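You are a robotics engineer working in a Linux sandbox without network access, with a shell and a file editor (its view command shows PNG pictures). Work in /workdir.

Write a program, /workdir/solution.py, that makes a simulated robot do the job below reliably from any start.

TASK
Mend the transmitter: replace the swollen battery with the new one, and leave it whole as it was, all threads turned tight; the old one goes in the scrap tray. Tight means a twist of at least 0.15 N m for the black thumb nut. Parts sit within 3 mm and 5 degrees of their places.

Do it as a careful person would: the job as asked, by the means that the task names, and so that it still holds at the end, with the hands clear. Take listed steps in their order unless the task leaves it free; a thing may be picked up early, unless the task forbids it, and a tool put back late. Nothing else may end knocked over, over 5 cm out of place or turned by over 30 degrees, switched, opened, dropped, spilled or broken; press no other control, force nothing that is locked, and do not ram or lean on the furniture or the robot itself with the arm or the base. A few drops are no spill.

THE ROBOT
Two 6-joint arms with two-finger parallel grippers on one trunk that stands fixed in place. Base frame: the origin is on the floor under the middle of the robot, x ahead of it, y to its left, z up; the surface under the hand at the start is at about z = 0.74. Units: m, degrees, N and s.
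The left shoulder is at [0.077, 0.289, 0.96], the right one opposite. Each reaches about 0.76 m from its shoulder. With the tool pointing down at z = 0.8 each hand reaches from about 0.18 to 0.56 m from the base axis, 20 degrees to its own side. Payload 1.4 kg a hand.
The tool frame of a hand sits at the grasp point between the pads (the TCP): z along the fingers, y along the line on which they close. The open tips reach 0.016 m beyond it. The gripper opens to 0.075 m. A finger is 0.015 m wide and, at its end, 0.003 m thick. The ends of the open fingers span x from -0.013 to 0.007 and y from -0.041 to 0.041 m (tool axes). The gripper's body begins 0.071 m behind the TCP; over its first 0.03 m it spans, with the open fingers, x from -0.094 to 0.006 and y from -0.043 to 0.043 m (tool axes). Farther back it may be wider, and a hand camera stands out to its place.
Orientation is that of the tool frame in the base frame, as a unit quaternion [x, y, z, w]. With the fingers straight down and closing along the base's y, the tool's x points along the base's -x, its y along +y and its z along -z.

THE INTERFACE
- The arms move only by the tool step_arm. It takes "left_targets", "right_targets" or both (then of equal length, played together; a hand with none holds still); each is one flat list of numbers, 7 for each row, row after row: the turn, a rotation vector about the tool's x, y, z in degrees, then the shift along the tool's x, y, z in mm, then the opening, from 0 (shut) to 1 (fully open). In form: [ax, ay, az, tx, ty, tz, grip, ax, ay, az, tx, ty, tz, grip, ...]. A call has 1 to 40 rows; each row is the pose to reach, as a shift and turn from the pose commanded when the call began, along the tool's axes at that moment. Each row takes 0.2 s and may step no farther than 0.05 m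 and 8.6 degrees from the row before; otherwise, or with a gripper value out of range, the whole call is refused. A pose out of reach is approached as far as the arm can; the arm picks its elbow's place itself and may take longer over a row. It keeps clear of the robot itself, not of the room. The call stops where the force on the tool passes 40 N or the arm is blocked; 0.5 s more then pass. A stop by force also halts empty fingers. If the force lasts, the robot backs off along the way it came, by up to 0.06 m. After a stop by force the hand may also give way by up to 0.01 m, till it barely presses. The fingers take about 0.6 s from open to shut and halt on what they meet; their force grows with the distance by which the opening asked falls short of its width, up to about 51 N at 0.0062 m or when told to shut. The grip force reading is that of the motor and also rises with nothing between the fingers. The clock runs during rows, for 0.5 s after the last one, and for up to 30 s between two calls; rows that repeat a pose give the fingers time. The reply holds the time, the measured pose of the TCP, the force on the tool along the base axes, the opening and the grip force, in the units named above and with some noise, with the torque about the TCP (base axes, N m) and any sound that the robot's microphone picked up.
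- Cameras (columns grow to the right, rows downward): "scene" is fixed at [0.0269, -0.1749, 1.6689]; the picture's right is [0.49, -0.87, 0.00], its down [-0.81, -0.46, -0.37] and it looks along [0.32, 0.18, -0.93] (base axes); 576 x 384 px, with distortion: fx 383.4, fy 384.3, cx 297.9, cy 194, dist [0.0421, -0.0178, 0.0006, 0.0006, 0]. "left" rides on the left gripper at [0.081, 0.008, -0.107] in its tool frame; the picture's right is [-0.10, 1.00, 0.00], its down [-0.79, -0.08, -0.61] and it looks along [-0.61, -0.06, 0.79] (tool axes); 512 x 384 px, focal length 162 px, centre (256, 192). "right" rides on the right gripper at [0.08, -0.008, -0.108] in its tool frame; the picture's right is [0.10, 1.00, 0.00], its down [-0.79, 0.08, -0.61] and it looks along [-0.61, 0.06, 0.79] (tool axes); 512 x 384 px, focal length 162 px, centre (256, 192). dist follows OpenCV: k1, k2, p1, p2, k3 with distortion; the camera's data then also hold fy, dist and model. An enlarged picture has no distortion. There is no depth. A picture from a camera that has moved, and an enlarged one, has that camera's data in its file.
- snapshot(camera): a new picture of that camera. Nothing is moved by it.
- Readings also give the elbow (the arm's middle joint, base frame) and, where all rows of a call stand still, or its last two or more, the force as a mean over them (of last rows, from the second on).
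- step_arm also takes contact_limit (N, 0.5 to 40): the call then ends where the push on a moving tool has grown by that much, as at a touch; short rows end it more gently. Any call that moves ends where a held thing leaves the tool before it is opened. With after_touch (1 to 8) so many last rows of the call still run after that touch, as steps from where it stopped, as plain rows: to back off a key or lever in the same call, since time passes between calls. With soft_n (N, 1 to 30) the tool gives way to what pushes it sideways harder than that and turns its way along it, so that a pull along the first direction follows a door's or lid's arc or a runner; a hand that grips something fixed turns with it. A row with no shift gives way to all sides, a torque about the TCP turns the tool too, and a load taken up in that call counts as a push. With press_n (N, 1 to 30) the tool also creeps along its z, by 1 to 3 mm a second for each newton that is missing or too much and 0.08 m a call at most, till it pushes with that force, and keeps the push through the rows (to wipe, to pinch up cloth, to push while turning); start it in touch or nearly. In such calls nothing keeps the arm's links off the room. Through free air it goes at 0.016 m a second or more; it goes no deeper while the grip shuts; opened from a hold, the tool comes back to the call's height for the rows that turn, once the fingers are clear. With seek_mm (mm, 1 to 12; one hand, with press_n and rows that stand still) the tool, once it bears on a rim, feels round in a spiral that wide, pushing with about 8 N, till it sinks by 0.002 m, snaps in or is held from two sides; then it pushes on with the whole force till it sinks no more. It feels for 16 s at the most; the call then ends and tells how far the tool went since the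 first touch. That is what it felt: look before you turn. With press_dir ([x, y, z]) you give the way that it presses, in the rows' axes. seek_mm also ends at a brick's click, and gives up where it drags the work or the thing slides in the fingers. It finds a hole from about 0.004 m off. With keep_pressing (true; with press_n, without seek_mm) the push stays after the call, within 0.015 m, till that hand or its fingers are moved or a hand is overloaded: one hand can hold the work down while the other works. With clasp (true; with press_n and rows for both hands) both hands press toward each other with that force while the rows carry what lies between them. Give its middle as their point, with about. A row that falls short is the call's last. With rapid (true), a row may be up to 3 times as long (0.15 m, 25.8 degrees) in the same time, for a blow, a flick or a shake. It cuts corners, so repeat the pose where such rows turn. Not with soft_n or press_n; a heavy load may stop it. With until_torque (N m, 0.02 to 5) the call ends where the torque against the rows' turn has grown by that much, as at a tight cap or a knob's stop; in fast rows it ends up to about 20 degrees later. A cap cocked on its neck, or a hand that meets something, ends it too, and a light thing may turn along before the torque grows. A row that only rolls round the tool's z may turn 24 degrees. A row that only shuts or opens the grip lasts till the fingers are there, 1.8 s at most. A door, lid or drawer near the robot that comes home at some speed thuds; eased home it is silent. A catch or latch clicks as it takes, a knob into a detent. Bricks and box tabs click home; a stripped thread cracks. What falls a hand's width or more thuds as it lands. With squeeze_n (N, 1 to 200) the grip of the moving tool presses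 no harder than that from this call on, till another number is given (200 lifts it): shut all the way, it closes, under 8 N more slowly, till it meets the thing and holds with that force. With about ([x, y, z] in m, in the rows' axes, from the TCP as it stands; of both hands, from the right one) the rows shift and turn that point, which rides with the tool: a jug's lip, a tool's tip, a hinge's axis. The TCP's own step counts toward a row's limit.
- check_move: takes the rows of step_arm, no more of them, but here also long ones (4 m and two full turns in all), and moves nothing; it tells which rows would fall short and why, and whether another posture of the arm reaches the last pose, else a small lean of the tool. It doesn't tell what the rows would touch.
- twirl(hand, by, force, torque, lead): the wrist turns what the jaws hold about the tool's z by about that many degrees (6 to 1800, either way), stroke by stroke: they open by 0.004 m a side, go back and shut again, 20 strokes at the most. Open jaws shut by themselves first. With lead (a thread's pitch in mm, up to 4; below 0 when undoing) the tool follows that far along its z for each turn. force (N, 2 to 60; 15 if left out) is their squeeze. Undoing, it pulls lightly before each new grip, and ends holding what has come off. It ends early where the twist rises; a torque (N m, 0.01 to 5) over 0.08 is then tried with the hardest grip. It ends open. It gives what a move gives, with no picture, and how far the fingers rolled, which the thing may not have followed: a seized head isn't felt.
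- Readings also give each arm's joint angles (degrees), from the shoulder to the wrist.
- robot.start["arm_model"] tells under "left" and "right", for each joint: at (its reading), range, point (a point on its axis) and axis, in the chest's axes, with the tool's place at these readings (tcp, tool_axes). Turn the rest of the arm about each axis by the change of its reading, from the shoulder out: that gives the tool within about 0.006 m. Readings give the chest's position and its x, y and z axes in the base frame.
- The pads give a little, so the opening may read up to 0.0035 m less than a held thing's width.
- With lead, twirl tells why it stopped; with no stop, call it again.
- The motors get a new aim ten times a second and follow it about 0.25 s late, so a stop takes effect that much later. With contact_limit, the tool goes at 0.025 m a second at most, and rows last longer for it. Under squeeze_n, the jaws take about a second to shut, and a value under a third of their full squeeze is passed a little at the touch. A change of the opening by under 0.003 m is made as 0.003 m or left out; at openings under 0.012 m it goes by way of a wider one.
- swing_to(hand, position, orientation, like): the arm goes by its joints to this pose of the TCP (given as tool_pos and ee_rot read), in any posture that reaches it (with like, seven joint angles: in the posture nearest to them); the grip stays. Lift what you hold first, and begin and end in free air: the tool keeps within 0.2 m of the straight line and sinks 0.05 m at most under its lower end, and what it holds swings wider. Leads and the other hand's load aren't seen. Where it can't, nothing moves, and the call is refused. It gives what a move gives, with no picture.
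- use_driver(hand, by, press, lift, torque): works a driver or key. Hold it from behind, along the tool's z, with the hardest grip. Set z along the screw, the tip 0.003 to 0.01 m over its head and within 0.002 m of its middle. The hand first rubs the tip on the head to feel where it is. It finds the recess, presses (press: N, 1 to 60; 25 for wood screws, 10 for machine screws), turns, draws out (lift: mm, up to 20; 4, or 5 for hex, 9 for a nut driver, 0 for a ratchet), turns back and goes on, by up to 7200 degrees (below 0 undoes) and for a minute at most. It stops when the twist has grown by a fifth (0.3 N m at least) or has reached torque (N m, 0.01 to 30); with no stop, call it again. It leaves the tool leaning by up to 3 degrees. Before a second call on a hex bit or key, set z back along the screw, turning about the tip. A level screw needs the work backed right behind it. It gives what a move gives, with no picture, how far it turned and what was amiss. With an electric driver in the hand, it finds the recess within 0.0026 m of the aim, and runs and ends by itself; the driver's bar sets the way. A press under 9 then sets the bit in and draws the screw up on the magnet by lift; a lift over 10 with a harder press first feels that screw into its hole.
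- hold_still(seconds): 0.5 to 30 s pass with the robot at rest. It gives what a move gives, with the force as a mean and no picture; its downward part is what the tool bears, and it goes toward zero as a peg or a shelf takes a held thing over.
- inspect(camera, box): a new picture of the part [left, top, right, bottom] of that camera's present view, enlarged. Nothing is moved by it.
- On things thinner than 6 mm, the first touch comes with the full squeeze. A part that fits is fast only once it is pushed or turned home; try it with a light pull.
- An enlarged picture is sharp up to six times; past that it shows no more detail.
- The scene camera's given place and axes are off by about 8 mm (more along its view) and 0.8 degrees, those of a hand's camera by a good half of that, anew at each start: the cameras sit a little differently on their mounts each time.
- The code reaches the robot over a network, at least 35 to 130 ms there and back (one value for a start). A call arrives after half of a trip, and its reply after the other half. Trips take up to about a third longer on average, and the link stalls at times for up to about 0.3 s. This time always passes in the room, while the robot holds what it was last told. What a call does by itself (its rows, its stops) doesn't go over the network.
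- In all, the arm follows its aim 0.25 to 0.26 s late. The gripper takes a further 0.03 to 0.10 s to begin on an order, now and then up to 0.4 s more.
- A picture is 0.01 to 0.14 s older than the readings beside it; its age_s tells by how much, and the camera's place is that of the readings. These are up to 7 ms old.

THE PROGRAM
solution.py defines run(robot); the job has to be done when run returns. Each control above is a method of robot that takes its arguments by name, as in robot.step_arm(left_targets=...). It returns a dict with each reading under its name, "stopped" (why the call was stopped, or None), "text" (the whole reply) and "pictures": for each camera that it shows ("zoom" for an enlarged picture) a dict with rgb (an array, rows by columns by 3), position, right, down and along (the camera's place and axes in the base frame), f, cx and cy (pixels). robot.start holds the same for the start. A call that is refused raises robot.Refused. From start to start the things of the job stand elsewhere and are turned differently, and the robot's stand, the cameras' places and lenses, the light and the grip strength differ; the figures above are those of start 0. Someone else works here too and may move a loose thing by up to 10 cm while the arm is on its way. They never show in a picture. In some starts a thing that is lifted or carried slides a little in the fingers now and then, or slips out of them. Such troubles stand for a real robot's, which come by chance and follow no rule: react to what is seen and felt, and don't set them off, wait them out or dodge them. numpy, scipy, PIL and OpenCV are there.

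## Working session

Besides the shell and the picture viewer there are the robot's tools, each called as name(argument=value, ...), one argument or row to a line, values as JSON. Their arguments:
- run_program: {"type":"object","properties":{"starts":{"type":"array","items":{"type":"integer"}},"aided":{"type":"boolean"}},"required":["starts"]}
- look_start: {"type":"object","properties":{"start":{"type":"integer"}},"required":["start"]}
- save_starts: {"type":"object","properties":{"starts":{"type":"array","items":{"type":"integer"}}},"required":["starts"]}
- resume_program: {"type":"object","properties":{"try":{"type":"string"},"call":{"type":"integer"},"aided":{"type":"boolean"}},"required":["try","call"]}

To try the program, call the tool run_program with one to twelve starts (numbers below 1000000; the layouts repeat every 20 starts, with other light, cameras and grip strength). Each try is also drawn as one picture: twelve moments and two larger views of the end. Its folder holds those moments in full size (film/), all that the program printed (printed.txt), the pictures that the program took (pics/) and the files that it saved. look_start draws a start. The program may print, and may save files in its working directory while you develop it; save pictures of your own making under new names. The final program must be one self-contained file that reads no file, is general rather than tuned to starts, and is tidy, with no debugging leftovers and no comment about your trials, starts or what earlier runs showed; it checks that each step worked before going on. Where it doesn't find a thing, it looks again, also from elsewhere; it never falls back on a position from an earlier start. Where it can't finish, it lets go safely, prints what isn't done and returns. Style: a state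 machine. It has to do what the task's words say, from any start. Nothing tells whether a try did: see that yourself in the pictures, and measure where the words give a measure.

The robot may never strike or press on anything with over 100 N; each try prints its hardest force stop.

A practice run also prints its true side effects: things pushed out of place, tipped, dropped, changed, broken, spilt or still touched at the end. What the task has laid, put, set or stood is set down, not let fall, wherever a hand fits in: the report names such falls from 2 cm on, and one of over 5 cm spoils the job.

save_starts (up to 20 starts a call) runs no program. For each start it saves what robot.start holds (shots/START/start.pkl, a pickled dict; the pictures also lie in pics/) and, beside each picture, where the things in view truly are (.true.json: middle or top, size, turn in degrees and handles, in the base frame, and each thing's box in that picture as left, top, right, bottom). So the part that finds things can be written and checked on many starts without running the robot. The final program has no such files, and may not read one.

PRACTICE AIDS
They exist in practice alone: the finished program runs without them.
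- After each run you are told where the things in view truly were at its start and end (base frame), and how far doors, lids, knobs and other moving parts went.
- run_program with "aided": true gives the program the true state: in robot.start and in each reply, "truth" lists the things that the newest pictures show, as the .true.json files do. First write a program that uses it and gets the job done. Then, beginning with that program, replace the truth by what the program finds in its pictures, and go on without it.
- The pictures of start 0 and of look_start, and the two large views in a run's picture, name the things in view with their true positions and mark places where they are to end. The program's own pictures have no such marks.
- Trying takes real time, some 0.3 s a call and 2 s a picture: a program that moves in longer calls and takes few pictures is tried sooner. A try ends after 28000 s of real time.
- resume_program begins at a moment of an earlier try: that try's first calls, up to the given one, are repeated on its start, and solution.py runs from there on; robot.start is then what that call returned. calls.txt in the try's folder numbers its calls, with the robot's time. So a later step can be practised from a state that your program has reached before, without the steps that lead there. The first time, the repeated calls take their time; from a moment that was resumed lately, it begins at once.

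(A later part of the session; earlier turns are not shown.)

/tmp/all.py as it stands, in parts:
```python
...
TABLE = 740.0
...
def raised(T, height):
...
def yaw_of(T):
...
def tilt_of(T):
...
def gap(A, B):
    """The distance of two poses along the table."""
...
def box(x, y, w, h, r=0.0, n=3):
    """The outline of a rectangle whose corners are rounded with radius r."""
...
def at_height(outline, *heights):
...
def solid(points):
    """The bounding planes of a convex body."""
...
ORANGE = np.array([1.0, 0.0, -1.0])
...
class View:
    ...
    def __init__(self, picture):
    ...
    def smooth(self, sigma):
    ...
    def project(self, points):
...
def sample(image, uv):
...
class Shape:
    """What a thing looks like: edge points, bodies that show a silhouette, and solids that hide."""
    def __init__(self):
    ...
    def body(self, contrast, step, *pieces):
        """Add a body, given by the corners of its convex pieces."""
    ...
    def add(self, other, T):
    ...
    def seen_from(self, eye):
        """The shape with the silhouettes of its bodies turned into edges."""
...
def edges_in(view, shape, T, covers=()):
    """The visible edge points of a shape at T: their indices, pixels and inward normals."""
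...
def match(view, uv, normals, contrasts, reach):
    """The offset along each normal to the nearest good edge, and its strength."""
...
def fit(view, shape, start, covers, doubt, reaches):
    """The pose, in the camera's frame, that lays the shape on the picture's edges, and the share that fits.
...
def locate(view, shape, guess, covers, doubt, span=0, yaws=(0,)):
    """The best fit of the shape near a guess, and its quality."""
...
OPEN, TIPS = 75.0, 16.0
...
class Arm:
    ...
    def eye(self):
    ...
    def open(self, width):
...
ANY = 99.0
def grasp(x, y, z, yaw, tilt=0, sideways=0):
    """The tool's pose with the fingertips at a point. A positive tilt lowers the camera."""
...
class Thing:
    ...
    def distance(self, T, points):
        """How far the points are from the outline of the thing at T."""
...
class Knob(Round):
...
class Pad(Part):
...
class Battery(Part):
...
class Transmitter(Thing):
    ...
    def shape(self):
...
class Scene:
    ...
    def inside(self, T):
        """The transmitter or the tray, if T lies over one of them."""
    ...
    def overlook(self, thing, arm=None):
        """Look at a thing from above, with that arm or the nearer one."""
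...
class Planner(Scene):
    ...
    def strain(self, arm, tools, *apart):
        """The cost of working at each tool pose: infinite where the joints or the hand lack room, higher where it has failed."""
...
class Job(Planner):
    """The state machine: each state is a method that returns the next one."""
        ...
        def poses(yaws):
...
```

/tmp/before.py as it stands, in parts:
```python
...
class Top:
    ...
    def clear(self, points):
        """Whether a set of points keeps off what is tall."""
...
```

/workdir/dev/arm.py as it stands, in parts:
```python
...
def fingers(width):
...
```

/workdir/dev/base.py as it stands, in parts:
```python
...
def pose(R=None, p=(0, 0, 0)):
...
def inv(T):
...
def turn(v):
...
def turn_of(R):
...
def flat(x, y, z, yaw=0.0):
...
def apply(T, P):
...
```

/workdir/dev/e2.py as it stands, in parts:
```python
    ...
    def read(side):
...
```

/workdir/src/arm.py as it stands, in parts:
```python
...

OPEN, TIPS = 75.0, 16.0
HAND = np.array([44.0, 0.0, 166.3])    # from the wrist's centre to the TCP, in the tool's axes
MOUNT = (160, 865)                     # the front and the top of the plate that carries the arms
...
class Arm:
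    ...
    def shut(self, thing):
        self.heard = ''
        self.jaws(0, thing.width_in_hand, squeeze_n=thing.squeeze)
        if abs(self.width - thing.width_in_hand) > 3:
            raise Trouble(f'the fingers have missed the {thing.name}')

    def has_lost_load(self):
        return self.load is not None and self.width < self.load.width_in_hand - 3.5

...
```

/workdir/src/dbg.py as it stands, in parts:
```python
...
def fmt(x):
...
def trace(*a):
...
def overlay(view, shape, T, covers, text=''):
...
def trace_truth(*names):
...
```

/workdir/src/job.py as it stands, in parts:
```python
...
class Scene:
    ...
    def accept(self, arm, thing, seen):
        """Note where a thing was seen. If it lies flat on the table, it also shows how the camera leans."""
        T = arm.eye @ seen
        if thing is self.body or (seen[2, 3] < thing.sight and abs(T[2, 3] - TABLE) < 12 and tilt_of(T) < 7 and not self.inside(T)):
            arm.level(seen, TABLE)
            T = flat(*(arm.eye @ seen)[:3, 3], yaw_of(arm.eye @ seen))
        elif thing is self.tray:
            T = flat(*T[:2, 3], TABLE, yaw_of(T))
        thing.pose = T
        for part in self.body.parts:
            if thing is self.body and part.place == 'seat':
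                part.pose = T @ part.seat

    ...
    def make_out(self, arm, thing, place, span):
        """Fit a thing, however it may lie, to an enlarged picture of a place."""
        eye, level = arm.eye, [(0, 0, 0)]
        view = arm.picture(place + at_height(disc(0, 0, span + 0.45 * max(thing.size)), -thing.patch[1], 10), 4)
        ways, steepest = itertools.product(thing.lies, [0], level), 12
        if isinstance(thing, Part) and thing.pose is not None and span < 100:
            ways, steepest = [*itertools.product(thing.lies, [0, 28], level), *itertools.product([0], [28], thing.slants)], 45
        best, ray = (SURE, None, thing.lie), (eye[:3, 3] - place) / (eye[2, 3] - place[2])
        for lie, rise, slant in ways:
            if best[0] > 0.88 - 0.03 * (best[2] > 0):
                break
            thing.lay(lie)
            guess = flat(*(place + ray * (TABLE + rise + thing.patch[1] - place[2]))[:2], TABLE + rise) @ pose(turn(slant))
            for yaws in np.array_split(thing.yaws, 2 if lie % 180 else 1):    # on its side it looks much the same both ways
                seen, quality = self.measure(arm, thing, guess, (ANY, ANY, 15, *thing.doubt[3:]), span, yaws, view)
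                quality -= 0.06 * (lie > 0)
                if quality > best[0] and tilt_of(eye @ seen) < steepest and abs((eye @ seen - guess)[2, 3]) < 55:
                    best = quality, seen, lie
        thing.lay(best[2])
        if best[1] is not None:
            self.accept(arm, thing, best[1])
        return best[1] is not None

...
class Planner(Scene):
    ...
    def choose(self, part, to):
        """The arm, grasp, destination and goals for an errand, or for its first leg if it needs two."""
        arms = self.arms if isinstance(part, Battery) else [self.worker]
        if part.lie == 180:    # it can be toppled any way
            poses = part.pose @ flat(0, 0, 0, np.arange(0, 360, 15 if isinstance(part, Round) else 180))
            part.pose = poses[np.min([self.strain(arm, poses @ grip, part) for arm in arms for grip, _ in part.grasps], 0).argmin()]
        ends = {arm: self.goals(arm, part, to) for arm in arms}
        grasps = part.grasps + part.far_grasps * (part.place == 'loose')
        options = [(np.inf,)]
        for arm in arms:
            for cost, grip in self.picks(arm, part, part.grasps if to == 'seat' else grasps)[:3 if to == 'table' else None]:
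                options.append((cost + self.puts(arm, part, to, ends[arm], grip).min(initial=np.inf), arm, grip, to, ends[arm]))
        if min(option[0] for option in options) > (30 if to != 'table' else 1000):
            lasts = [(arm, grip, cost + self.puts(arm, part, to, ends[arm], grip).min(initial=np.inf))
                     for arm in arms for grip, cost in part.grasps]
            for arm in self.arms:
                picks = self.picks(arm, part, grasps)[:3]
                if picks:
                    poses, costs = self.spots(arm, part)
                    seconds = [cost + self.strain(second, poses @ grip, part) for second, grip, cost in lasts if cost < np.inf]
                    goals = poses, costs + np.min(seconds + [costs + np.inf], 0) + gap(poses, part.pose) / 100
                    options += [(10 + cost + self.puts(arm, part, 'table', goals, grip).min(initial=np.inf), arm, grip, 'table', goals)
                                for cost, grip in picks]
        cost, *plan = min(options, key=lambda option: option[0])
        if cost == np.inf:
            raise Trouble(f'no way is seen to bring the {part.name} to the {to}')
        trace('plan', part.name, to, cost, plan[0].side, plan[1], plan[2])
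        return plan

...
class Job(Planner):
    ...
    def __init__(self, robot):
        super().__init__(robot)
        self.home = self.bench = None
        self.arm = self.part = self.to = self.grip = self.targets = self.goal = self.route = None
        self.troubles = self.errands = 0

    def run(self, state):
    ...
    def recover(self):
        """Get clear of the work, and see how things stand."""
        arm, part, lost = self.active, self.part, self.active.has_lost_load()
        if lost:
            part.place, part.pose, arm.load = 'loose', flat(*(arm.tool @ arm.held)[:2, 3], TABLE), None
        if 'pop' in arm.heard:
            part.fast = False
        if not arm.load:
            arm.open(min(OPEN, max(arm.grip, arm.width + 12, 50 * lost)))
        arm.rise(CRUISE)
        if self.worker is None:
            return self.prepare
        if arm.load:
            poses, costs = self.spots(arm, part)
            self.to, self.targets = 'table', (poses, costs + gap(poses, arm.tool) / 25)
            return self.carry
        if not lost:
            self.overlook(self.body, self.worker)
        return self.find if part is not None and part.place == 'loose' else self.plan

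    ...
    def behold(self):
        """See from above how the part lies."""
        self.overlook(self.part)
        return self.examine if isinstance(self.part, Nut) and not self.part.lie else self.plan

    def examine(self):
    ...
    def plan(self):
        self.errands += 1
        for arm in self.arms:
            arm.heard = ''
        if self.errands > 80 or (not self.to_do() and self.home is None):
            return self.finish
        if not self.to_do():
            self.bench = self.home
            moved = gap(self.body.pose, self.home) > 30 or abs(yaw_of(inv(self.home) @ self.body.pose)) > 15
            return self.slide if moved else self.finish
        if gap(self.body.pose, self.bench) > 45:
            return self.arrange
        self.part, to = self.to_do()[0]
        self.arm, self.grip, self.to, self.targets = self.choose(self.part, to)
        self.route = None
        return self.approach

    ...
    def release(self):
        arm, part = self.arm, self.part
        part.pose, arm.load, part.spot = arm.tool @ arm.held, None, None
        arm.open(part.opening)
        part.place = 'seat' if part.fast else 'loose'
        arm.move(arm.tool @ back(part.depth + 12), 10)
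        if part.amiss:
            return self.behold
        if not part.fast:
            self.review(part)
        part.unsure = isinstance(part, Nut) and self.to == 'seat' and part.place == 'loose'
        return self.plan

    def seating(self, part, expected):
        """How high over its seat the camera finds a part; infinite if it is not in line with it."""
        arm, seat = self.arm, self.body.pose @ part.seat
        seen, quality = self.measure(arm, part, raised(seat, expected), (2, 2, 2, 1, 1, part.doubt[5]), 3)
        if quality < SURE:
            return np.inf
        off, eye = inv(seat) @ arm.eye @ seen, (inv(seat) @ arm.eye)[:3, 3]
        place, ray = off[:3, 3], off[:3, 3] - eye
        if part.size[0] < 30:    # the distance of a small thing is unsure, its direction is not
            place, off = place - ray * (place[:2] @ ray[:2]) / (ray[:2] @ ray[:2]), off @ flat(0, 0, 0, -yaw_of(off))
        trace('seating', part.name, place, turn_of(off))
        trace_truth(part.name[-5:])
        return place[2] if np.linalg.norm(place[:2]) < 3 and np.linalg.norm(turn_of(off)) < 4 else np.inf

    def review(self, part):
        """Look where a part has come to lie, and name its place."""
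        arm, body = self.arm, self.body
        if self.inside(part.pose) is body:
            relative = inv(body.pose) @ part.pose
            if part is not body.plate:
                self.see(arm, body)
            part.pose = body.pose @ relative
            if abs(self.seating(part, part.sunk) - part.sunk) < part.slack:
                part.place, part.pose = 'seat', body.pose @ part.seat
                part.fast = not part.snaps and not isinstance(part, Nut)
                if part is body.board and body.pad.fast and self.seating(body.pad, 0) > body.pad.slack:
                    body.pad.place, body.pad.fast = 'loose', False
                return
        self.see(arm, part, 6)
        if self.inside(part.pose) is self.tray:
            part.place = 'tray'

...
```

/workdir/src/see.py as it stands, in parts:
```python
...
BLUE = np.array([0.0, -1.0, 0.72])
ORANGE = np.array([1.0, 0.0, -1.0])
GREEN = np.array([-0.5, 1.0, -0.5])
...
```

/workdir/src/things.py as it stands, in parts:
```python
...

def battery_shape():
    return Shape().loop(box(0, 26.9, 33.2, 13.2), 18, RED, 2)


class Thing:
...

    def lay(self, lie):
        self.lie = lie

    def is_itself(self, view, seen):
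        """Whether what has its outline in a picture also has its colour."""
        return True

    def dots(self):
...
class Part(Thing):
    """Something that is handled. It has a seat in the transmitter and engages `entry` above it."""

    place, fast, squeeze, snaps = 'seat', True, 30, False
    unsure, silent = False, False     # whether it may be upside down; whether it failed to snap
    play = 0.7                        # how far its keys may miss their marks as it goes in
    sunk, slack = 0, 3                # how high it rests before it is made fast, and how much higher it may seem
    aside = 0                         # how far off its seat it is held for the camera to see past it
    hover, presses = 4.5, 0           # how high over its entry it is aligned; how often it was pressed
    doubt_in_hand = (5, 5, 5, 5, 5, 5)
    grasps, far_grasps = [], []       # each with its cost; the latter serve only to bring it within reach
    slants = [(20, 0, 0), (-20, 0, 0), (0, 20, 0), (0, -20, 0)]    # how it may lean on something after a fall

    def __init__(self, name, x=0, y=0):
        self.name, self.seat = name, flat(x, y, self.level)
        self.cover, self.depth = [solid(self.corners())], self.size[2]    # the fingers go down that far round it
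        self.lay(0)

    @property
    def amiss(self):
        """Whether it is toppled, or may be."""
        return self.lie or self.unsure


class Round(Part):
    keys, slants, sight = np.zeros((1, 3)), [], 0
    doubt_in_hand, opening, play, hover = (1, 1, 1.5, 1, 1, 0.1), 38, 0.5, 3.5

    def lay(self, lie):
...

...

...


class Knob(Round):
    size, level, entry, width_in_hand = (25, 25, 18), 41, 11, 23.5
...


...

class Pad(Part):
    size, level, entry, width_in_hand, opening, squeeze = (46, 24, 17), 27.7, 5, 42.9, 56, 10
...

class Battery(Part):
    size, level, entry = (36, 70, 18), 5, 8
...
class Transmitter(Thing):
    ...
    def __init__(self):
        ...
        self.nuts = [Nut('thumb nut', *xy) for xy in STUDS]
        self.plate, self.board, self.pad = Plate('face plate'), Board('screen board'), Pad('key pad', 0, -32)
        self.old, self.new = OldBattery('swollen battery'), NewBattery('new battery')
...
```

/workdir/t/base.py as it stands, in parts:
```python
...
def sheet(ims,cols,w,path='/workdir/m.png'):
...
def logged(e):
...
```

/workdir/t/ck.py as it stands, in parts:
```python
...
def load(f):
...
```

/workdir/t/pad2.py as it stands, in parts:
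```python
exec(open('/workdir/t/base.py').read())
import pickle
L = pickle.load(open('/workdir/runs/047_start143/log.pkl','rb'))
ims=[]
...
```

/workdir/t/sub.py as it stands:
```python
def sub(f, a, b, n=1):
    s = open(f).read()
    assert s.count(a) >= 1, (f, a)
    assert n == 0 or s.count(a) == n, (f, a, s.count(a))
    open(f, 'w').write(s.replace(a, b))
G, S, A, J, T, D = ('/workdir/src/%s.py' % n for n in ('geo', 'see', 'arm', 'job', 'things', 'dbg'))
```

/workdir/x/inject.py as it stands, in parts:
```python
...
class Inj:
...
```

View /workdir/m.png

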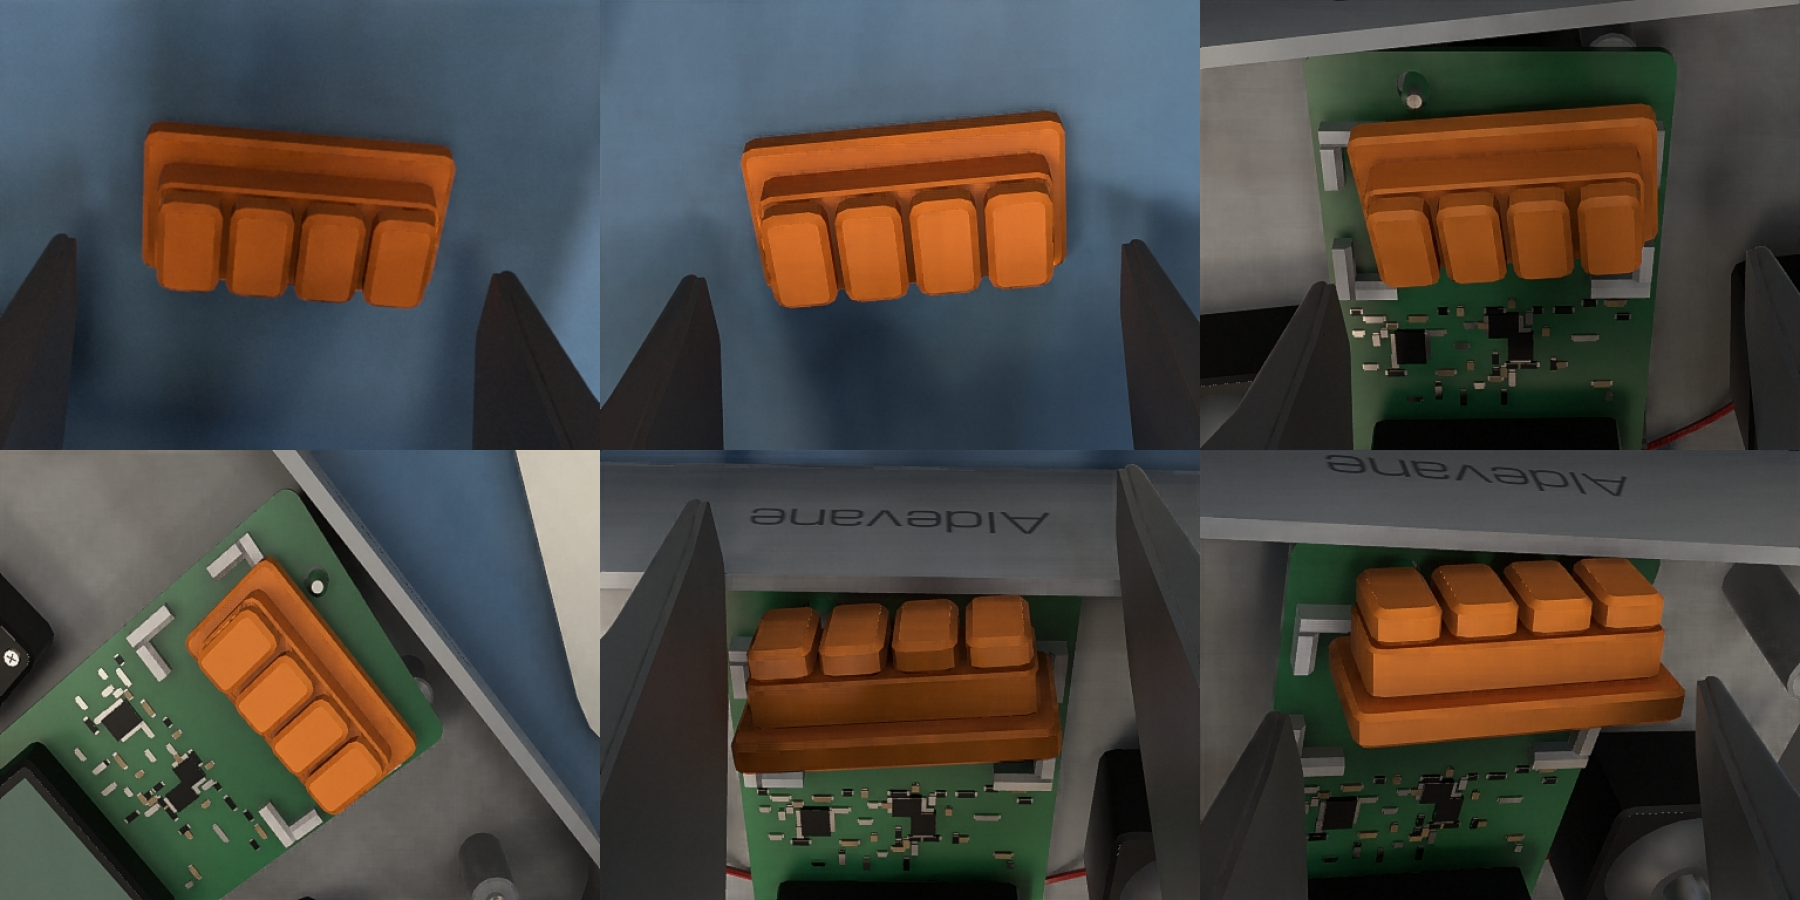

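```bash
cd /workdir && cat > t/pad3.py <<'E'
exec(open('/workdir/t/base.py').read())
import pickle
L = pickle.load(open('/workdir/runs/047_start143/log.pkl','rb'))
def model(p):
    fw,fd,fh,bw,bd,bh,kw,kd,kh,pitch,ch = p
    keys=[np.vstack([at_height(box(0, y*pitch, kd, kw, 1.5, 1), bh, kh-ch), at_height(box(0, y*pitch, kd-2*ch, kw-2*ch, 1, 1), kh)]) for y in (-1.5,-.5,.5,1.5)]
    return Shape().body(ORANGE, 1.5, at_height(box(0, 0, fd, fw, 1, 1), 0, fh), at_height(box(0, 0, bd, bw, 1, 1), fh, bh), *keys)
p=np.array([46.2,24.2,3.8,40.5,16.5,11,8.6,14.5,16.5,10,1.0])
def laid(lie):
    T = pose(turn([0, lie, 0])) @ flat(0, 0, -8.5)
    m = -apply(T, np.vstack(model(p).bodies[0][2]))[:, 2].min()
    return raised(T, m)
S=[]
for c in (533,553,560,587,641,652,654):
    l=[l for l in L if l['name']=='key pad' and l['call']==c][-1]
    S.append([c,logged(l),l['T']@flat(0,0,0,90),l['covers'],l['tool']@l['mount']])
for c,x,y in ((468,333,232),(471,333,232),(476,333,228),(481,333,228),(486,331,237),(492,331,231),(497,332,229),(515,329,231),(518,331,233)):
    l=[l for l in L if l['name']=='key pad' and l['call']==c][0]; eye=l['tool']@l['mount']; v=logged(l)
    sh=Shape().add(model(p),laid(102))
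    T,q=locate(v,sh,inv(eye)@flat(x,y,768,115),l['covers'],(ANY,ANY,5,3,8,ANY),12,(-6,0,6))
    S.append([c,v,T@laid(102),l['covers'],eye])
def score(p,keep=False):
    m=model(p); qs=[]
    for s in S:
        T,q=fit(s[1],m.seen_from(inv(s[2])[:3,3]),s[2],s[3],(9,9,9,6,6,6),(5,3,3))
        i,uv,n=edges_in(s[1],(sh:=m.seen_from(inv(T)[:3,3])),T,s[3]); off,st=match(s[1],uv,n,sh.contrasts[i],6)
        e=np.where(st>2,off*T[2,3]/s[1].f,1)
        qs.append((q,np.mean(1/(1+(e/0.3)**2))))
        if keep: s[2]=T
    return np.array(qs)
for _ in range(2): print(score(p,True).T.round(2).tolist())
best=score(p)[:,1].mean()
for step in (0.5,0.25):
    for k in range(2,len(p)):
        for sg in (1,-1):
            while True:
                t=p.copy(); t[k]+=sg*step*(0.3 if k==9 else 1)
                if t[-1]<0.2 or t[6]>t[9]: break
                s=score(t)[:,1].mean()
                if s>best+0.0005: best,p=s,t
                else: break
    print(p.round(2).tolist(),best, score(p,True)[:,0].round(2).tolist())
for s in S: print(s[0], fmt(s[4]@s[2]), tilt_of(s[4]@s[2]).round())
pickle.dump((p,[(s[0],s[2]) for s in S]),open('/tmp/padfit.pkl','wb'))
sheet([overlay(s[1],model(p),s[2],s[3],str(s[0])) for s in S],4,400)
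E
time python3 t/pad3.py
```

```text
[[0.95, 1.0, 0.99, 0.79, 0.77, 0.89, 0.69, 0.72, 0.65, 0.88, 0.93, 0.93, 0.98, 0.95, 0.88, 0.44], [0.84, 0.9, 0.84, 0.71, 0.66, 0.75, 0.59, 0.59, 0.56, 0.75, 0.77, 0.79, 0.79, 0.8, 0.76, 0.41]]
[[0.99, 1.0, 0.98, 0.79, 0.89, 0.9, 0.63, 0.71, 0.66, 0.87, 0.92, 0.92, 0.98, 0.94, 0.9, 0.45], [0.85, 0.9, 0.85, 0.72, 0.77, 0.72, 0.61, 0.58, 0.57, 0.75, 0.77, 0.78, 0.8, 0.8, 0.78, 0.39]]
[46.2, 24.2, 3.3, 40.5, 16.0, 11.0, 9.1, 14.5, 16.5, 10.15, 1.0] 0.7760967685161588 [0.99, 0.99, 1.0, 0.78, 0.97, 0.83, 0.68, 0.7, 0.64, 0.98, 0.96, 0.98, 0.98, 1.0, 0.99, 0.35]
[46.2, 24.2, 3.55, 40.75, 16.0, 11.25, 9.1, 15.0, 16.5, 10.22, 1.0] 0.7916826919991822 [1.0, 1.0, 1.0, 0.72, 0.97, 0.82, 0.7, 0.74, 0.73, 0.98, 0.96, 0.99, 0.98, 1.0, 1.0, 0.36]
533 [327.3 201.5 769.1 y146.8 t5.8] 6.0
553 [260.6 -17.6 744.6 y88.6 t1.7] 2.0
560 [261.3 10.1 736.6 y87.7 t0.5] 0.0
587 [322.4 -63.0 738.2 y31.5 t2.9] 3.0
641 [337.2 212.4 770.5 y-70.3 t6.9] 7.0
652 [341.9 218.7 757.7 y108.6 t4.3] 4.0
654 [336.8 203.5 757.3 y109.0 t7.1] 7.0
468 [339.9 222.4 780.4 y-127.2 t87.9] 92.0
471 [340.1 222.7 781.6 y-81.8 t86.9] 93.0
476 [340.6 220.8 784.0 y-56.9 t75.6] 104.0
481 [335.4 219.6 785.5 y-61.1 t78.4] 102.0
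486 [332.9 232.5 780.8 y-47.9 t76.6] 103.0
492 [335.3 221.6 779.8 y-60.4 t78.3] 102.0
497 [335.9 220.8 785.2 y-57.1 t78.4] 102.0
515 [329.9 227.5 784.8 y-63.3 t52.6] 127.0
518 [331.5 231.7 779.1 y-52.2 t78.2] 102.0
real	0m32.964s
user	0m23.195s
sys	0m0.327s
```

View /workdir/m.png

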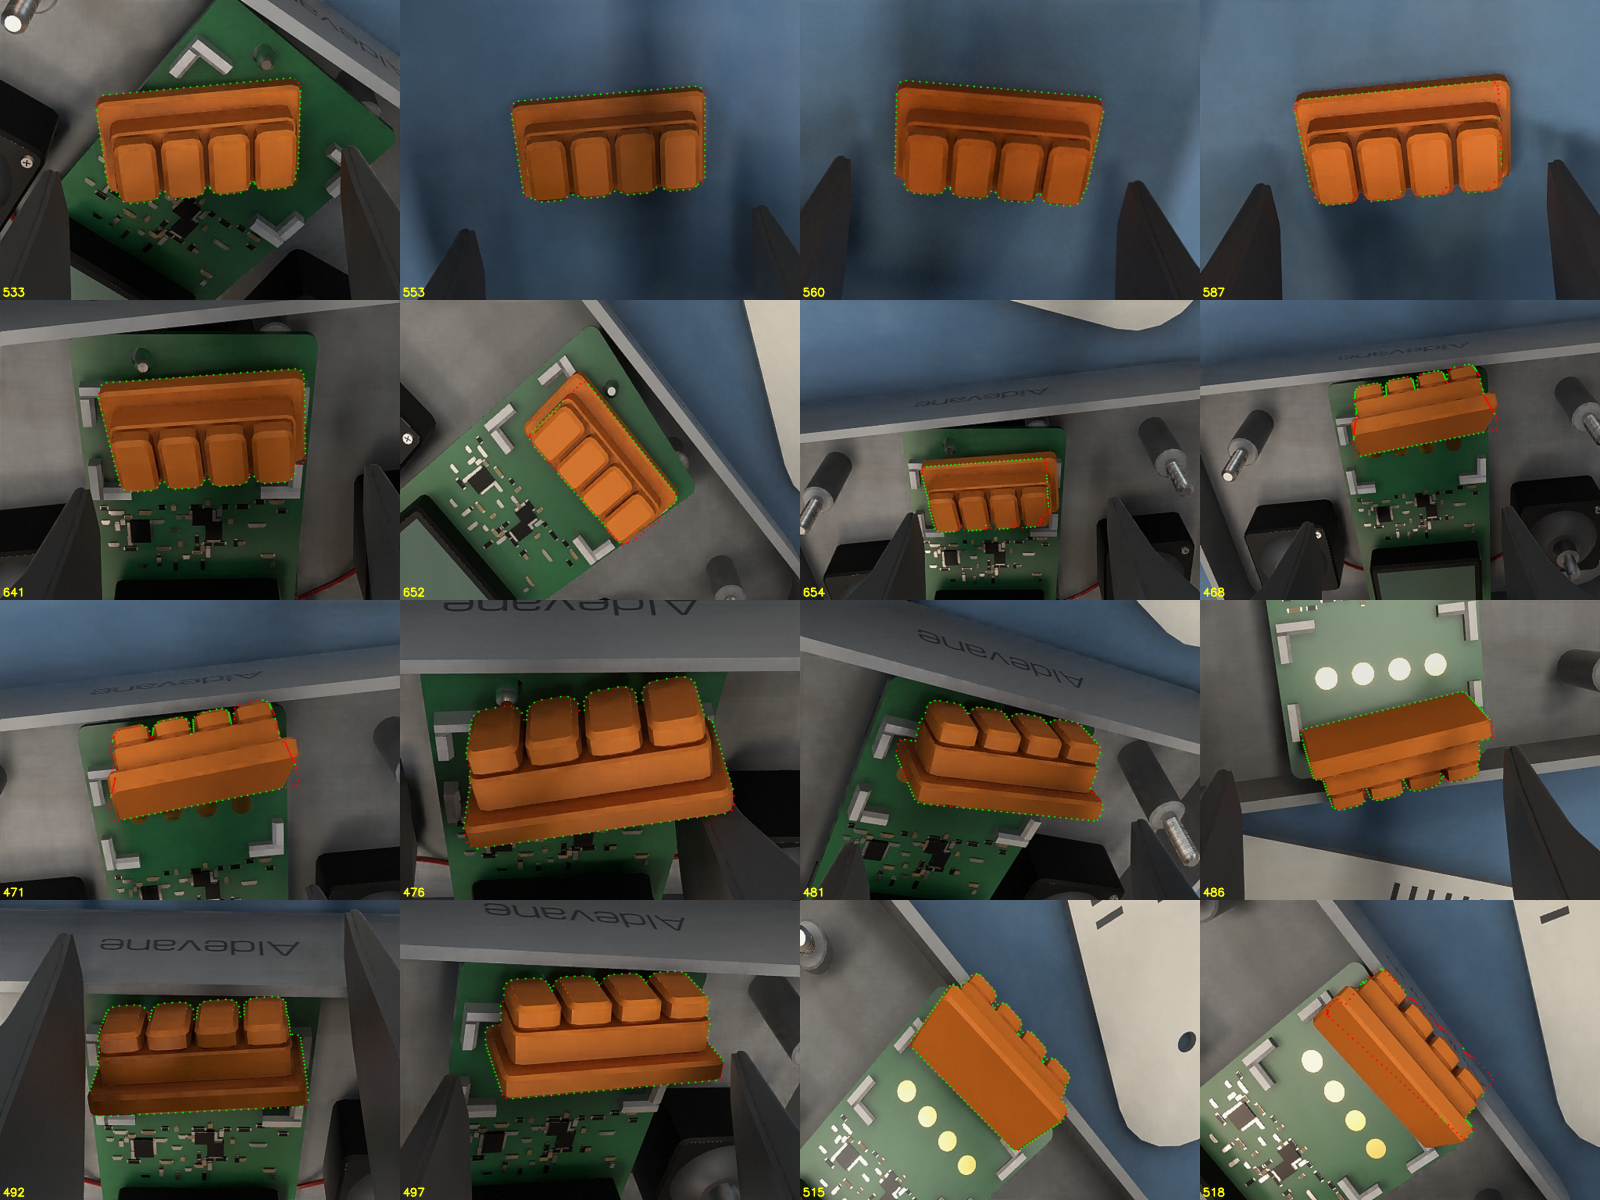

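```bash
cd /workdir && cat > t/pad4.py <<'E'
exec(open('/workdir/t/base.py').read())
import pickle,sys
L = pickle.load(open('/workdir/runs/047_start143/log.pkl','rb'))
W=np.array(eval(sys.argv[1]))
keys=[np.vstack([at_height(box(0, y, 15, 9.1, 1.5, 1), 11.2, 15.5), at_height(box(0, y, 13, 7.1, 1, 1), 16.5)]) for y in (-15.3,-5.1,5.1,15.3)]
up=Shape().body(W, 2, at_height(box(0, 0, 24.2, 46.2, 1, 1), 0, 3.5), at_height(box(0, 0, 16, 40.7, 1, 1), 3.5, 11.2), *keys)
def laid(lie):
    T = pose(turn([0, lie, 0])) @ flat(0, 0, -8.5)
    m = -apply(T, np.vstack(up.bodies[0][2]))[:, 2].min()
    return Shape().add(up,raised(T, m))
ims=[]
for c in (468,471,476,486,515,518,529,533,553,587,652,654):
    l=[l for l in L if l['name']=='key pad' and l['call']==c][-1]; eye=l['tool']@l['mount']; v=logged(l)
    g = flat(333,225,768) if c<550 or c>600 else flat(*(eye@l['T'])[:2,3],740)
    if c in (529,533,654): g=flat(330,205,768)
    res=[]
    for lie in (0,108,180):
        sh=laid(lie)
        for yaws in ((range(0,180,12),range(180,360,12)) if lie%180 else (range(0,180,6),)):
            T,q=locate(v,sh,inv(eye)@g,l['covers'],(ANY,ANY,5,2,8 if lie%180 else 2,ANY),30,yaws)
            res.append((q,lie,T,sh))
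    q,lie,T,sh=max(res,key=lambda r:r[0])
    print(c,' '.join(f'{r[1]}:{r[0]:.2f}' for r in res),'->',lie,fmt(eye@T))
    ims.append(overlay(v,sh,T,l['covers'],f'{c} {lie} {q:.2f}'))
sheet(ims,4,400,sys.argv[2])
E
(time python3 t/pad4.py "(0.6,-0.65,-1)" /workdir/m.png) > /tmp/a.txt 2>&1 & python3 t/pad4.py "(0.75,-0.8,-0.6)" /tmp/m2.png > /tmp/b.txt 2>&1; wait; cat /tmp/a.txt /tmp/b.txt
```

```text
468 0:0.73 108:0.60 108:0.58 180:0.65 -> 0 [339.6 222.3 760.0 y115.5 t0.2]
471 0:0.73 108:0.64 108:0.56 180:0.63 -> 0 [339.6 222.2 760.2 y115.4 t0.1]
476 0:0.51 108:0.92 108:0.72 180:0.70 -> 108 [336.0 228.0 771.2 y122.7 t4.5]
486 0:0.80 108:0.99 108:0.44 180:0.64 -> 108 [328.9 240.8 768.2 y116.3 t4.1]
515 0:0.76 108:0.85 108:0.46 180:0.74 -> 108 [328.7 231.3 771.3 y112.4 t14.3]
518 0:0.75 108:0.70 108:0.50 180:0.64 -> 0 [330.9 233.0 765.6 y111.7 t0.4]
529 0:0.84 108:0.58 108:0.66 180:0.45 -> 0 [327.9 202.8 773.0 y150.5 t0.7]
533 0:0.89 108:0.48 108:0.75 180:0.70 -> 0 [328.0 201.6 768.5 y150.0 t0.3]
553 0:1.00 108:0.55 108:0.68 180:0.81 -> 0 [260.6 -17.8 743.8 y88.7 t0.2]
587 0:1.00 108:0.79 108:0.51 180:0.67 -> 0 [317.3 -64.1 744.9 y31.3 t0.4]
652 0:0.95 108:0.47 108:0.75 180:0.86 -> 0 [337.1 219.8 769.9 y108.8 t0.3]
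654 0:0.91 108:0.55 108:0.86 180:0.84 -> 0 [337.1 212.4 770.5 y108.8 t0.3]

real	1m3.586s
user	0m53.843s
sys	0m0.611s
468 0:0.65 108:0.62 108:0.52 180:0.58 -> 0 [339.4 221.9 759.5 y115.0 t0.7]
471 0:0.67 108:0.58 108:0.49 180:0.58 -> 0 [339.6 221.8 759.6 y115.0 t0.2]
476 0:0.50 108:0.93 108:0.66 180:0.67 -> 108 [336.1 228.3 772.0 y121.6 t3.2]
486 0:0.75 108:0.98 108:0.39 180:0.57 -> 108 [329.0 240.7 768.7 y116.4 t4.1]
515 0:0.74 108:0.82 108:0.40 180:0.75 -> 108 [328.5 231.0 772.4 y112.2 t14.9]
518 0:0.72 108:0.90 108:0.47 180:0.54 -> 108 [329.2 233.5 772.4 y111.4 t19.0]
529 0:0.83 108:0.59 108:0.72 180:0.57 -> 0 [327.6 202.7 773.5 y152.3 t0.9]
533 0:0.85 108:0.43 108:0.74 180:0.68 -> 0 [327.7 201.7 768.7 y149.7 t0.2]
553 0:1.00 108:0.48 108:0.65 180:0.83 -> 0 [260.6 -17.8 744.0 y88.6 t0.4]
587 0:1.00 108:0.74 108:0.49 180:0.66 -> 0 [317.3 -64.2 745.0 y31.3 t0.4]
652 0:0.92 108:0.44 108:0.69 180:0.93 -> 180 [336.9 219.8 758.0 y108.6 t0.3]
654 0:0.92 108:0.55 108:0.85 180:0.79 -> 0 [337.1 212.4 770.7 y108.6 t0.4]
```

```bash
cd /workdir && cat > /tmp/e.py <<'E'
exec(open('/workdir/t/sub.py').read())
sub(S, "ORANGE = np.array([1.0, 0.0, -1.0])", "ORANGE = np.array([0.65, -0.7, -0.85])")
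sub(A, "        if abs(self.width - thing.width_in_hand) > 3:\n", "        if abs(self.width - thing.width_in_hand) > LEEWAY:\n")
sub(A, "self.load.width_in_hand - 3.5", "self.load.width_in_hand - LEEWAY")
sub(A, "OPEN, TIPS = 75.0, 16.0\n", "OPEN, TIPS, LEEWAY = 75.0, 16.0, 3.5    # the last: how far the opening may differ from a held thing's width\n")
sub(T, '''def battery_shape():''', '''def pad_shape():
    keys = [np.vstack([at_height(box(0, y, 15, 9.1, 1.5, 1), 11.2, 15.5), at_height(box(0, y, 13, 7.1, 1, 1), 16.5)])
            for y in (-15.3, -5.1, 5.1, 15.3)]
    flange, block = at_height(box(0, 0, 24.2, 46.2, 1, 1), 0, 3.5), at_height(box(0, 0, 16, 40.7, 1, 1), 3.5, 11.2)
    return Shape().body(ORANGE, 2, flange, block, *keys)


def battery_shape():''')
sub(T, '''    def lay(self, lie):
        self.lie = lie

''', '''    def lay(self, lie):
        self.lie = lie

    def note(self, T):
        self.pose = T

''')
sub(T, '''    unsure, silent = False, False     # whether it may be upside down; whether it failed to snap''',
       '''    unsure, silent = False, False     # whether it may not lie as it should; whether it failed to snap''')
sub(T, '''    def __init__(self, name, x=0, y=0):
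        self.name, self.seat = name, flat(x, y, self.level)''', '''    def __init__(self, name, x=0, y=0, yaw=0):
        self.name, self.seat = name, flat(x, y, self.level, yaw)''')
sub(T, '''        """Whether it is toppled, or may be."""''', '''        """Whether it has to be laid on the table anew."""''')
s = open(T).read()
a, b = s.index('class Round(Part):'), s.index('class Knob(Round):')
s = s[:a] + '''class Small(Part):
    """A part that topples easily. Its frame stays level; it topples towards x, across the line of the fingers."""

    sight, rock = 0, 2                # by how much more or less it may be toppled
    sides, tilts, lowest = range(0, 360, 30), (0,), 0    # from where it is taken when upright, and how low the fingertips go

    def lay(self, lie):
        """Take the form of the upright or the toppled part."""
        kind, T = type(self), pose(turn([0, lie, 0])) @ flat(0, 0, -self.size[2] / 2)
        middle = -apply(T, np.vstack(self.upright.bodies[0][2]))[:, 2].min()
        self.lie, self.tumble = lie, raised(T, middle)
        self.shape = Shape().add(self.upright, self.tumble)
        self.cover = [solid(piece) for piece in self.shape.bodies[0][2]]
        self.doubt, self.yaws = ((ANY, ANY, 3, 1, self.rock, ANY), range(0, 360, 12)) if lie % 180 else (kind.doubt, kind.yaws)

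        def grip(yaw, tilt=0, sideways=0):
            tips = self.lowest + abs(tilt) / 9 + abs(sideways) / 3
            return flat(0, 0, 0, yaw) @ grasp((middle - tips) * np.tan(np.radians(tilt)), 0, tips, 0, tilt, sideways)

        yaws, rolls = ((0, 180), (0, -20, 20)) if lie % 180 else (self.sides, (0,))
        self.far_grasps = [(grip(yaw, tilt, roll), 25 * (lie > 0) + tilt / 3 + abs(roll))
                           for yaw in yaws for tilt in (0, 18, 34) for roll in rolls if lie or tilt]
        upright = [(grip(yaw, tilt), tilt / 4) for yaw in yaws for tilt in self.tilts]
        self.grasps = [(grip(0, -30), 0), (grip(180, 42), 0)] if lie else upright
        self.righting = pose(turn([0, -72, 0]), (0, 0, 17)) @ flat(0, 0, -middle) if lie else np.eye(4)


class Round(Small):
    keys, slants, doubt, yaws = np.zeros((1, 3)), [], (ANY, ANY, 3, 1, 1, 0.1), (0,)
    doubt_in_hand, opening, play, hover = (1, 1, 1.5, 1, 1, 0.1), 38, 0.5, 3.5


''' + s[b:]
a, b = s.index('class Pad(Part):'), s.index('class Battery(Part):')
s = s[:a] + '''class Pad(Small):
    size, level, entry, width_in_hand, opening, squeeze = (24, 46, 17), 27.7, 5, 43.3, 56, 10
    colour, patch, lies, rock = 'orange', (1200, 10), (0, 108, 180), 12
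    upright, keys = pad_shape(), at_height(box(0, 0, 24, 46), 0)
    doubt, yaws = (ANY, ANY, 3, 2, 3, ANY), range(0, 180, 6)
    sides, tilts, lowest = (0, 180), (0, 15), 5.5

    def note(self, T):
        """Its ends look alike, so it is taken to have turned the shorter way."""
        if T[:3, 1] @ self.pose[:3, 1] < 0:
            self.seat = self.seat @ flat(0, 0, 0, 180)
        self.pose = T

    def is_itself(self, view, seen):
        """Only its upper face has dark gaps, between the keys."""
        T = seen @ self.tumble
        facing = inv(T)[2, 3] / np.linalg.norm(T[:3, 3])
        along = at_height(np.linspace((0, -17), (0, 17), 136), 15.5 * (facing > 0))
        light = sample(view.smooth(0.6), view.project(apply(T, along))[None]).sum(2)
        gaps = np.quantile(1 - light / cv2.morphologyEx(light, cv2.MORPH_CLOSE, np.ones((1, 21))), 0.92)
        trace('gaps', self.lie, facing, gaps)
        return abs(facing) < 0.5 or (gaps > 0.08) == (facing > 0)


''' + s[b:]
open(T, 'w').write(s)
sub(T, "Pad('key pad', 0, -32)", "Pad('key pad', 0, -32, 90)")

sub(J, '''        thing.pose = T
        for part in self.body.parts:''', '''        thing.note(T)
        for part in self.body.parts:''')
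sub(J, '''        ways, steepest = itertools.product(thing.lies, [0], level), 12
''', '''        ways, steepest, deepest = itertools.product(thing.lies, [0], level), 12, 55
''')
sub(J, '''            ways, steepest = [*itertools.product(thing.lies, [0, 28], level), *itertools.product([0], [28], thing.slants)], 45
''', '''            ways = [*itertools.product(thing.lies, [0, 28], level), *itertools.product([0], [28], thing.slants)]
            steepest, deepest = 45, 25
''')
sub(J, '''                if quality > best[0] and tilt_of(eye @ seen) < steepest and abs((eye @ seen - guess)[2, 3]) < 55:''',
       '''                if quality > best[0] and tilt_of(eye @ seen) < steepest and -deepest < (eye @ seen)[2, 3] - TABLE < rise + 55:''')
sub(J, '''            part.pose = poses[np.min([self.strain(arm, poses @ grip, part) for arm in arms for grip, _ in part.grasps], 0).argmin()]''',
       '''            part.note(poses[np.min([self.strain(arm, poses @ grip, part) for arm in arms for grip, _ in part.grasps], 0).argmin()])''')
sub(J, '''        self.troubles = self.errands = 0
''', '''        self.troubles, self.errands, self.shaken = 0, 0, False
''')
sub(J, '''        if lost:
            part.place, part.pose, arm.load = 'loose', flat(*(arm.tool @ arm.held)[:2, 3], TABLE), None
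''', '''        self.shaken = True
        if lost:
            last = arm.tool @ arm.held
            part.place, part.pose, arm.load = 'loose', flat(*last[:2, 3], TABLE, yaw_of(last)), None
''')
sub(J, '''        self.overlook(self.part)
        return self.examine if isinstance(self.part, Nut) and not self.part.lie else self.plan
''', '''        part, board = self.part, self.body.board
        self.overlook(part)
        if part is self.body.pad:    # it must not lie where the board is to be taken or put
            part.unsure = board.place != 'seat' and bool(self.inside(part.pose) or board.distance(board.pose, part.pose[:3, 3]) < 15)
        if part is board:
            return self.check_pad
        return self.examine if isinstance(part, Nut) and not part.lie else self.plan

    def check_board(self):
        """After a mishap at the open transmitter, see whether the board still lies in its seat."""
        board = self.part = self.body.board
        self.shaken = False
        self.overlook(self.body, self.worker)
        if self.seating(board, 0) < board.slack:
            return self.check_pad
        board.place, board.fast = 'loose', False
        return self.find

    def check_pad(self):
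        """The pad only lies on the board. If it has jumped out, it is seen to once the board lies flat on the table."""
        board, pad = self.body.board, self.body.pad
        out = pad.place == 'seat' and (board.unsure or self.seating(pad, 0) > pad.slack)
        board.unsure = out and bool(self.inside(board.pose) or (tilt_of(board.pose) > 5 and not board.unsure))
        if board.unsure or not out:
            return self.plan
        self.part, pad.pose, pad.place, pad.fast = pad, self.seat_of(pad), 'loose', False
        return self.find
''')
sub(J, '''        self.errands += 1
        for arm in self.arms:
            arm.heard = \'\'
''', '''        body, self.errands = self.body, self.errands + 1
        for arm in self.arms:
            arm.heard = \'\'
''')
sub(J, '''            moved = gap(self.body.pose, self.home) > 30 or abs(yaw_of(inv(self.home) @ self.body.pose)) > 15
            return self.slide if moved else self.finish
        if gap(self.body.pose, self.bench) > 45:
            return self.arrange
''', '''            moved = gap(body.pose, self.home) > 30 or abs(yaw_of(inv(self.home) @ body.pose)) > 15
            return self.slide if moved else self.finish
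        if gap(body.pose, self.bench) > 45:
            return self.arrange
        if self.shaken and body.board.place == 'seat' and body.plate.place == 'loose' and not self.inside(body.plate.pose):
            return self.check_board
''')
sub(J, '''        part.unsure = isinstance(part, Nut) and self.to == 'seat' and part.place == 'loose'
        return self.plan

    def seating(self, part, expected):
        """How high over its seat the camera finds a part; infinite if it is not in line with it."""
        arm, seat = self.arm, self.body.pose @ part.seat
''', '''        astray = self.to == 'seat' and part.place == 'loose'
        part.unsure, self.shaken = astray and isinstance(part, Nut), astray or self.shaken
        return self.check_pad if part is self.body.board and part.place == 'seat' else self.plan

    def seat_of(self, part):
        """Where a part sits when it is in its place. That of the pad goes with the board."""
        body = self.body
        return (body.board.pose @ inv(body.board.seat) if part is body.pad else body.pose) @ part.seat

    def seating(self, part, expected):
        """How high over its seat the camera finds a part; infinite if it is not in line with it."""
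        arm, seat = self.active, self.seat_of(part)
''')
sub(J, "        if part.size[0] < 30:    # the distance", "        if isinstance(part, Round):    # the distance")
sub(J, '''                if part is body.board and body.pad.fast and self.seating(body.pad, 0) > body.pad.slack:
                    body.pad.place, body.pad.fast = 'loose', False
''', '')
E
python3 /tmp/e.py && cat > x/padrop.py <<'E'
Inj.p_drop = {'screen board': 1.0, 'key pad': 0.0}; Inj.p_move = 0; Inj.most = 0
_run = Job.run
def jrun(self, state):
    if not hasattr(self, 'shaken'):
        self.shaken = False; p = self.body.pad; old = p.pose; p.__init__('key pad', 0, -32, 90); p.pose = old @ flat(0, 0, 0, 90)
        for p in self.body.knobs + self.body.nuts: p.lay(p.lie)
    _run(self, state)
Job.run = jrun
_check_pad, _behold = Job.check_pad, Job.behold
def behold(self):
    r = _behold(self); trace('LIE', self.part.name, self.part.lie, self.part.pose, self.part.unsure); trace_truth('pad', 'board'); return r
Job.behold = behold
STOP = lambda job, name: job.troubles >= 5 + Inj.drops or job.errands > 50 or (job.body.new.fast and job.body.plate.fast)
E
./build.sh runs/047_start143/ck_0296_recover.pkl x/inject.py x/padrop.py
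```

```text
try 047_start143 call 296
```

```bash
cd /workdir && cat > t/pad5.py <<'E'
exec(open('/workdir/t/base.py').read())
import pickle
G=[]
def trace(*a): G.append(a)
pad=Pad('key pad',0,-32,90)
out=[]
for f in sorted(glob.glob('/workdir/runs/0[2-4]*/log.pkl'))[::-1]:
    try: L=pickle.load(open(f,'rb'))
    except Exception as e: continue
    if '047_start143' in f: continue
    P=[l for l in L if l['name']=='key pad']
    for l in P[:2]:
        v=logged(l); g=l['guess']@flat(0,0,0,90)
        T,q=locate(v,pad.shape,g,l['covers'],(2,2,2,1,1,ANY),3)
        G.clear(); ok=pad.is_itself(v,T); d=inv(g)@T
        print(f.split('/')[3],l['call'],f"old {l['quality']:.2f} new {q:.2f}",ok,np.round(G[0][2:],2).tolist(),d[:3,3].round(1),turn_of(d).round(1))
        out.append(1)
    if len(out)>45: break
E
time python3 t/pad5.py
```

```text
047_start113 440 old 0.91 new 0.97 True [0.99, 0.57] [ 0.7 -0.3 -0.5] [-0.  -0.  -0.1]
043_start143 461 old 0.91 new 0.99 True [0.99, 0.6] [-0.   0.1 -0.3] [-0.   0.   0.3]
043_start138 406 old 0.95 new 0.96 True [1.0, 0.58] [-0.1 -0.2 -0.4] [-0.  -0.   0.2]
043_start134 437 old 0.93 new 0.96 True [0.99, 0.58] [-0.1  0.3 -0.4] [-0.  -0.  -0.2]
043_start133 420 old 0.92 new 1.00 True [0.99, 0.68] [-0.4 -0.8 -0.5] [-0.  -0.  -0.4]
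043_start113 1094 old 0.92 new 0.99 True [0.99, 0.58] [-0.  -0.2 -0.5] [-0. -0. -0.]
039_start7 450 old 0.91 new 0.99 True [0.99, 0.56] [-0.  -0.4 -0.7] [-0.  -0.   0.2]
039_start4 490 old 0.65 new 0.99 True [0.91, 0.55] [ 1.  -0.5  0.2] [ 0.1 -0.  -0.1]
039_start118 419 old 0.92 new 0.99 True [0.99, 0.67] [-0.   0.7 -0.4] [-0.  -0.   0.1]
039_start113 419 old 0.89 new 1.00 True [0.98, 0.53] [-0.1  0.2 -0.7] [-0.   0.  -0.1]
036_start113 449 old 0.91 new 0.99 True [0.98, 0.55] [ 0.4  0.2 -0.7] [ 0.   0.  -0.3]
036_start109 436 old 0.91 new 0.99 True [0.99, 0.64] [ 0.3  0.5 -0.4] [ 0.  -0.   0.2]
036_start105 436 old 0.92 new 1.00 True [0.97, 0.61] [ 0.3 -0.6 -0.4] [-0.   0.1 -0.2]
033_start9 288 old 0.87 new 0.97 True [0.87, 0.58] [ 0.5 -0.2  0.5] [ 0.   0.  -0.2]
033_start9 290 old 0.85 new 1.00 True [0.87, 0.36] [-0.1 -0.1 -0. ] [0.  0.  0.4]
033_start18 278 old 0.82 new 0.97 True [0.84, 0.52] [-0.1  1.1  0.3] [-0.   0.  -0.1]
033_start18 280 old 0.88 new 1.00 True [0.84, 0.55] [ 0.3 -0.  -0.5] [ 0.  -0.   0.1]
033_start12 267 old 0.83 new 0.97 True [0.83, 0.51] [-0.1 -0.4  0.5] [0.  0.  0.1]
033_start12 269 old 0.83 new 1.00 True [0.83, 0.43] [ 0.3 -0.9 -0.5] [ 0. -0.  0.]
033_start1 293 old 0.82 new 0.97 True [0.84, 0.37] [-1.   0.3 -0.3] [-0.  -0.   0.8]
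033_start1 295 old 0.88 new 0.97 True [0.84, 0.43] [ 0.2  0.6 -0.7] [ 0. -0.  0.]
032_start7 435 old 0.91 new 0.96 True [0.99, 0.53] [ 0.3 -0.2 -0.5] [-0.  -0.   0.1]
032_start3 527 old 0.94 new 1.00 True [1.0, 0.47] [-0.4 -0.1 -0.5] [-0.   0.   0.2]
032_start2 441 old 0.91 new 0.97 True [0.99, 0.59] [ 0.1  0.1 -0.7] [-0.   0.   0.2]
032_start15 555 old 0.91 new 0.99 True [0.99, 0.57] [ 0.1 -0.2 -0.6] [-0.  -0.  -0.1]
032_start14 431 old 0.92 new 1.00 True [0.97, 0.56] [ 0.1  0.2 -0.6] [-0.   0.1 -0.2]
032_start11 446 old 0.93 new 1.00 True [0.95, 0.62] [0.7 0.2 0.2] [0.  0.1 0.3]
032_start0 435 old 0.95 new 0.99 True [0.99, 0.58] [-0.1  0.2 -0.6] [-0.  -0.   0.1]
030_start8 500 old 0.92 new 0.99 True [0.99, 0.55] [ 0.3  0.1 -0.7] [0.  0.  0.2]
030_start6 485 old 0.91 new 0.99 True [0.95, 0.57] [ 0.5 -0.4  0.1] [ 0.  -0.  -0.2]
030_start19 499 old 0.91 new 0.96 True [0.99, 0.57] [ 0.1  0.8 -0.5] [-0.  -0.  -0.1]
030_start17 374 old 0.92 new 0.99 True [0.99, 0.63] [-0.   0.3 -0.6] [-0.  -0.  -0.1]
030_start16 501 old 0.90 new 0.92 True [0.98, 0.58] [ 0.4 -9.7  0.3] [-0.1  0.  -0.2]
030_start16 503 old 0.78 new 0.83 True [0.89, 0.5] [ 0.6 -7.6  1.3] [-0.1  0.1  1.3]
027_start9 437 old 0.96 new 1.00 True [1.0, 0.62] [-0.1  0.5 -0.6] [0.  0.  0.4]
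027_start7 419 old 0.92 new 0.99 True [0.99, 0.56] [ 0.1 -0.1 -0.6] [-0.   0.   0.2]
027_start5 422 old 0.58 new 1.00 True [0.96, 0.58] [ 0.4  0.1 -0.4] [0.  0.1 0.2]
027_start4 447 old 0.60 new 0.99 True [0.96, 0.58] [ 0.2 -0.8 -0.5] [0. 0. 0.]
027_start3 482 old 0.92 new 1.00 True [0.99, 0.49] [-0.  -0.  -0.7] [-0.  -0.   0.3]
027_start2 413 old 0.92 new 0.99 True [0.99, 0.62] [-0.1  0.6 -0.6] [-0.  -0.  -0.2]
027_start17 381 old 0.89 new 0.97 True [0.99, 0.56] [ 0.8  0.4 -0.5] [-0.   0.   0.3]
027_start16 415 old 0.92 new 1.00 True [0.99, 0.58] [ 0.   0.3 -0.8] [-0.  0. -0.]
027_start15 511 old 0.90 new 1.00 True [0.99, 0.53] [ 0.   0.8 -0.8] [ 0.   0.  -0.2]
027_start12 422 old 0.91 new 0.96 True [0.99, 0.61] [ 0.  -0.3 -0.4] [ 0.  -0.  -0.4]
027_start11 405 old 0.60 new 0.98 True [0.95, 0.6] [-0.1  0.7 -0. ] [-0.   0.   0.2]
027_start10 428 old 0.88 new 1.00 True [0.98, 0.52] [ 0.1  0.4 -1.1] [-0.  0. -0.]
real	0m10.656s
user	0m4.427s
sys	0m3.088s
```

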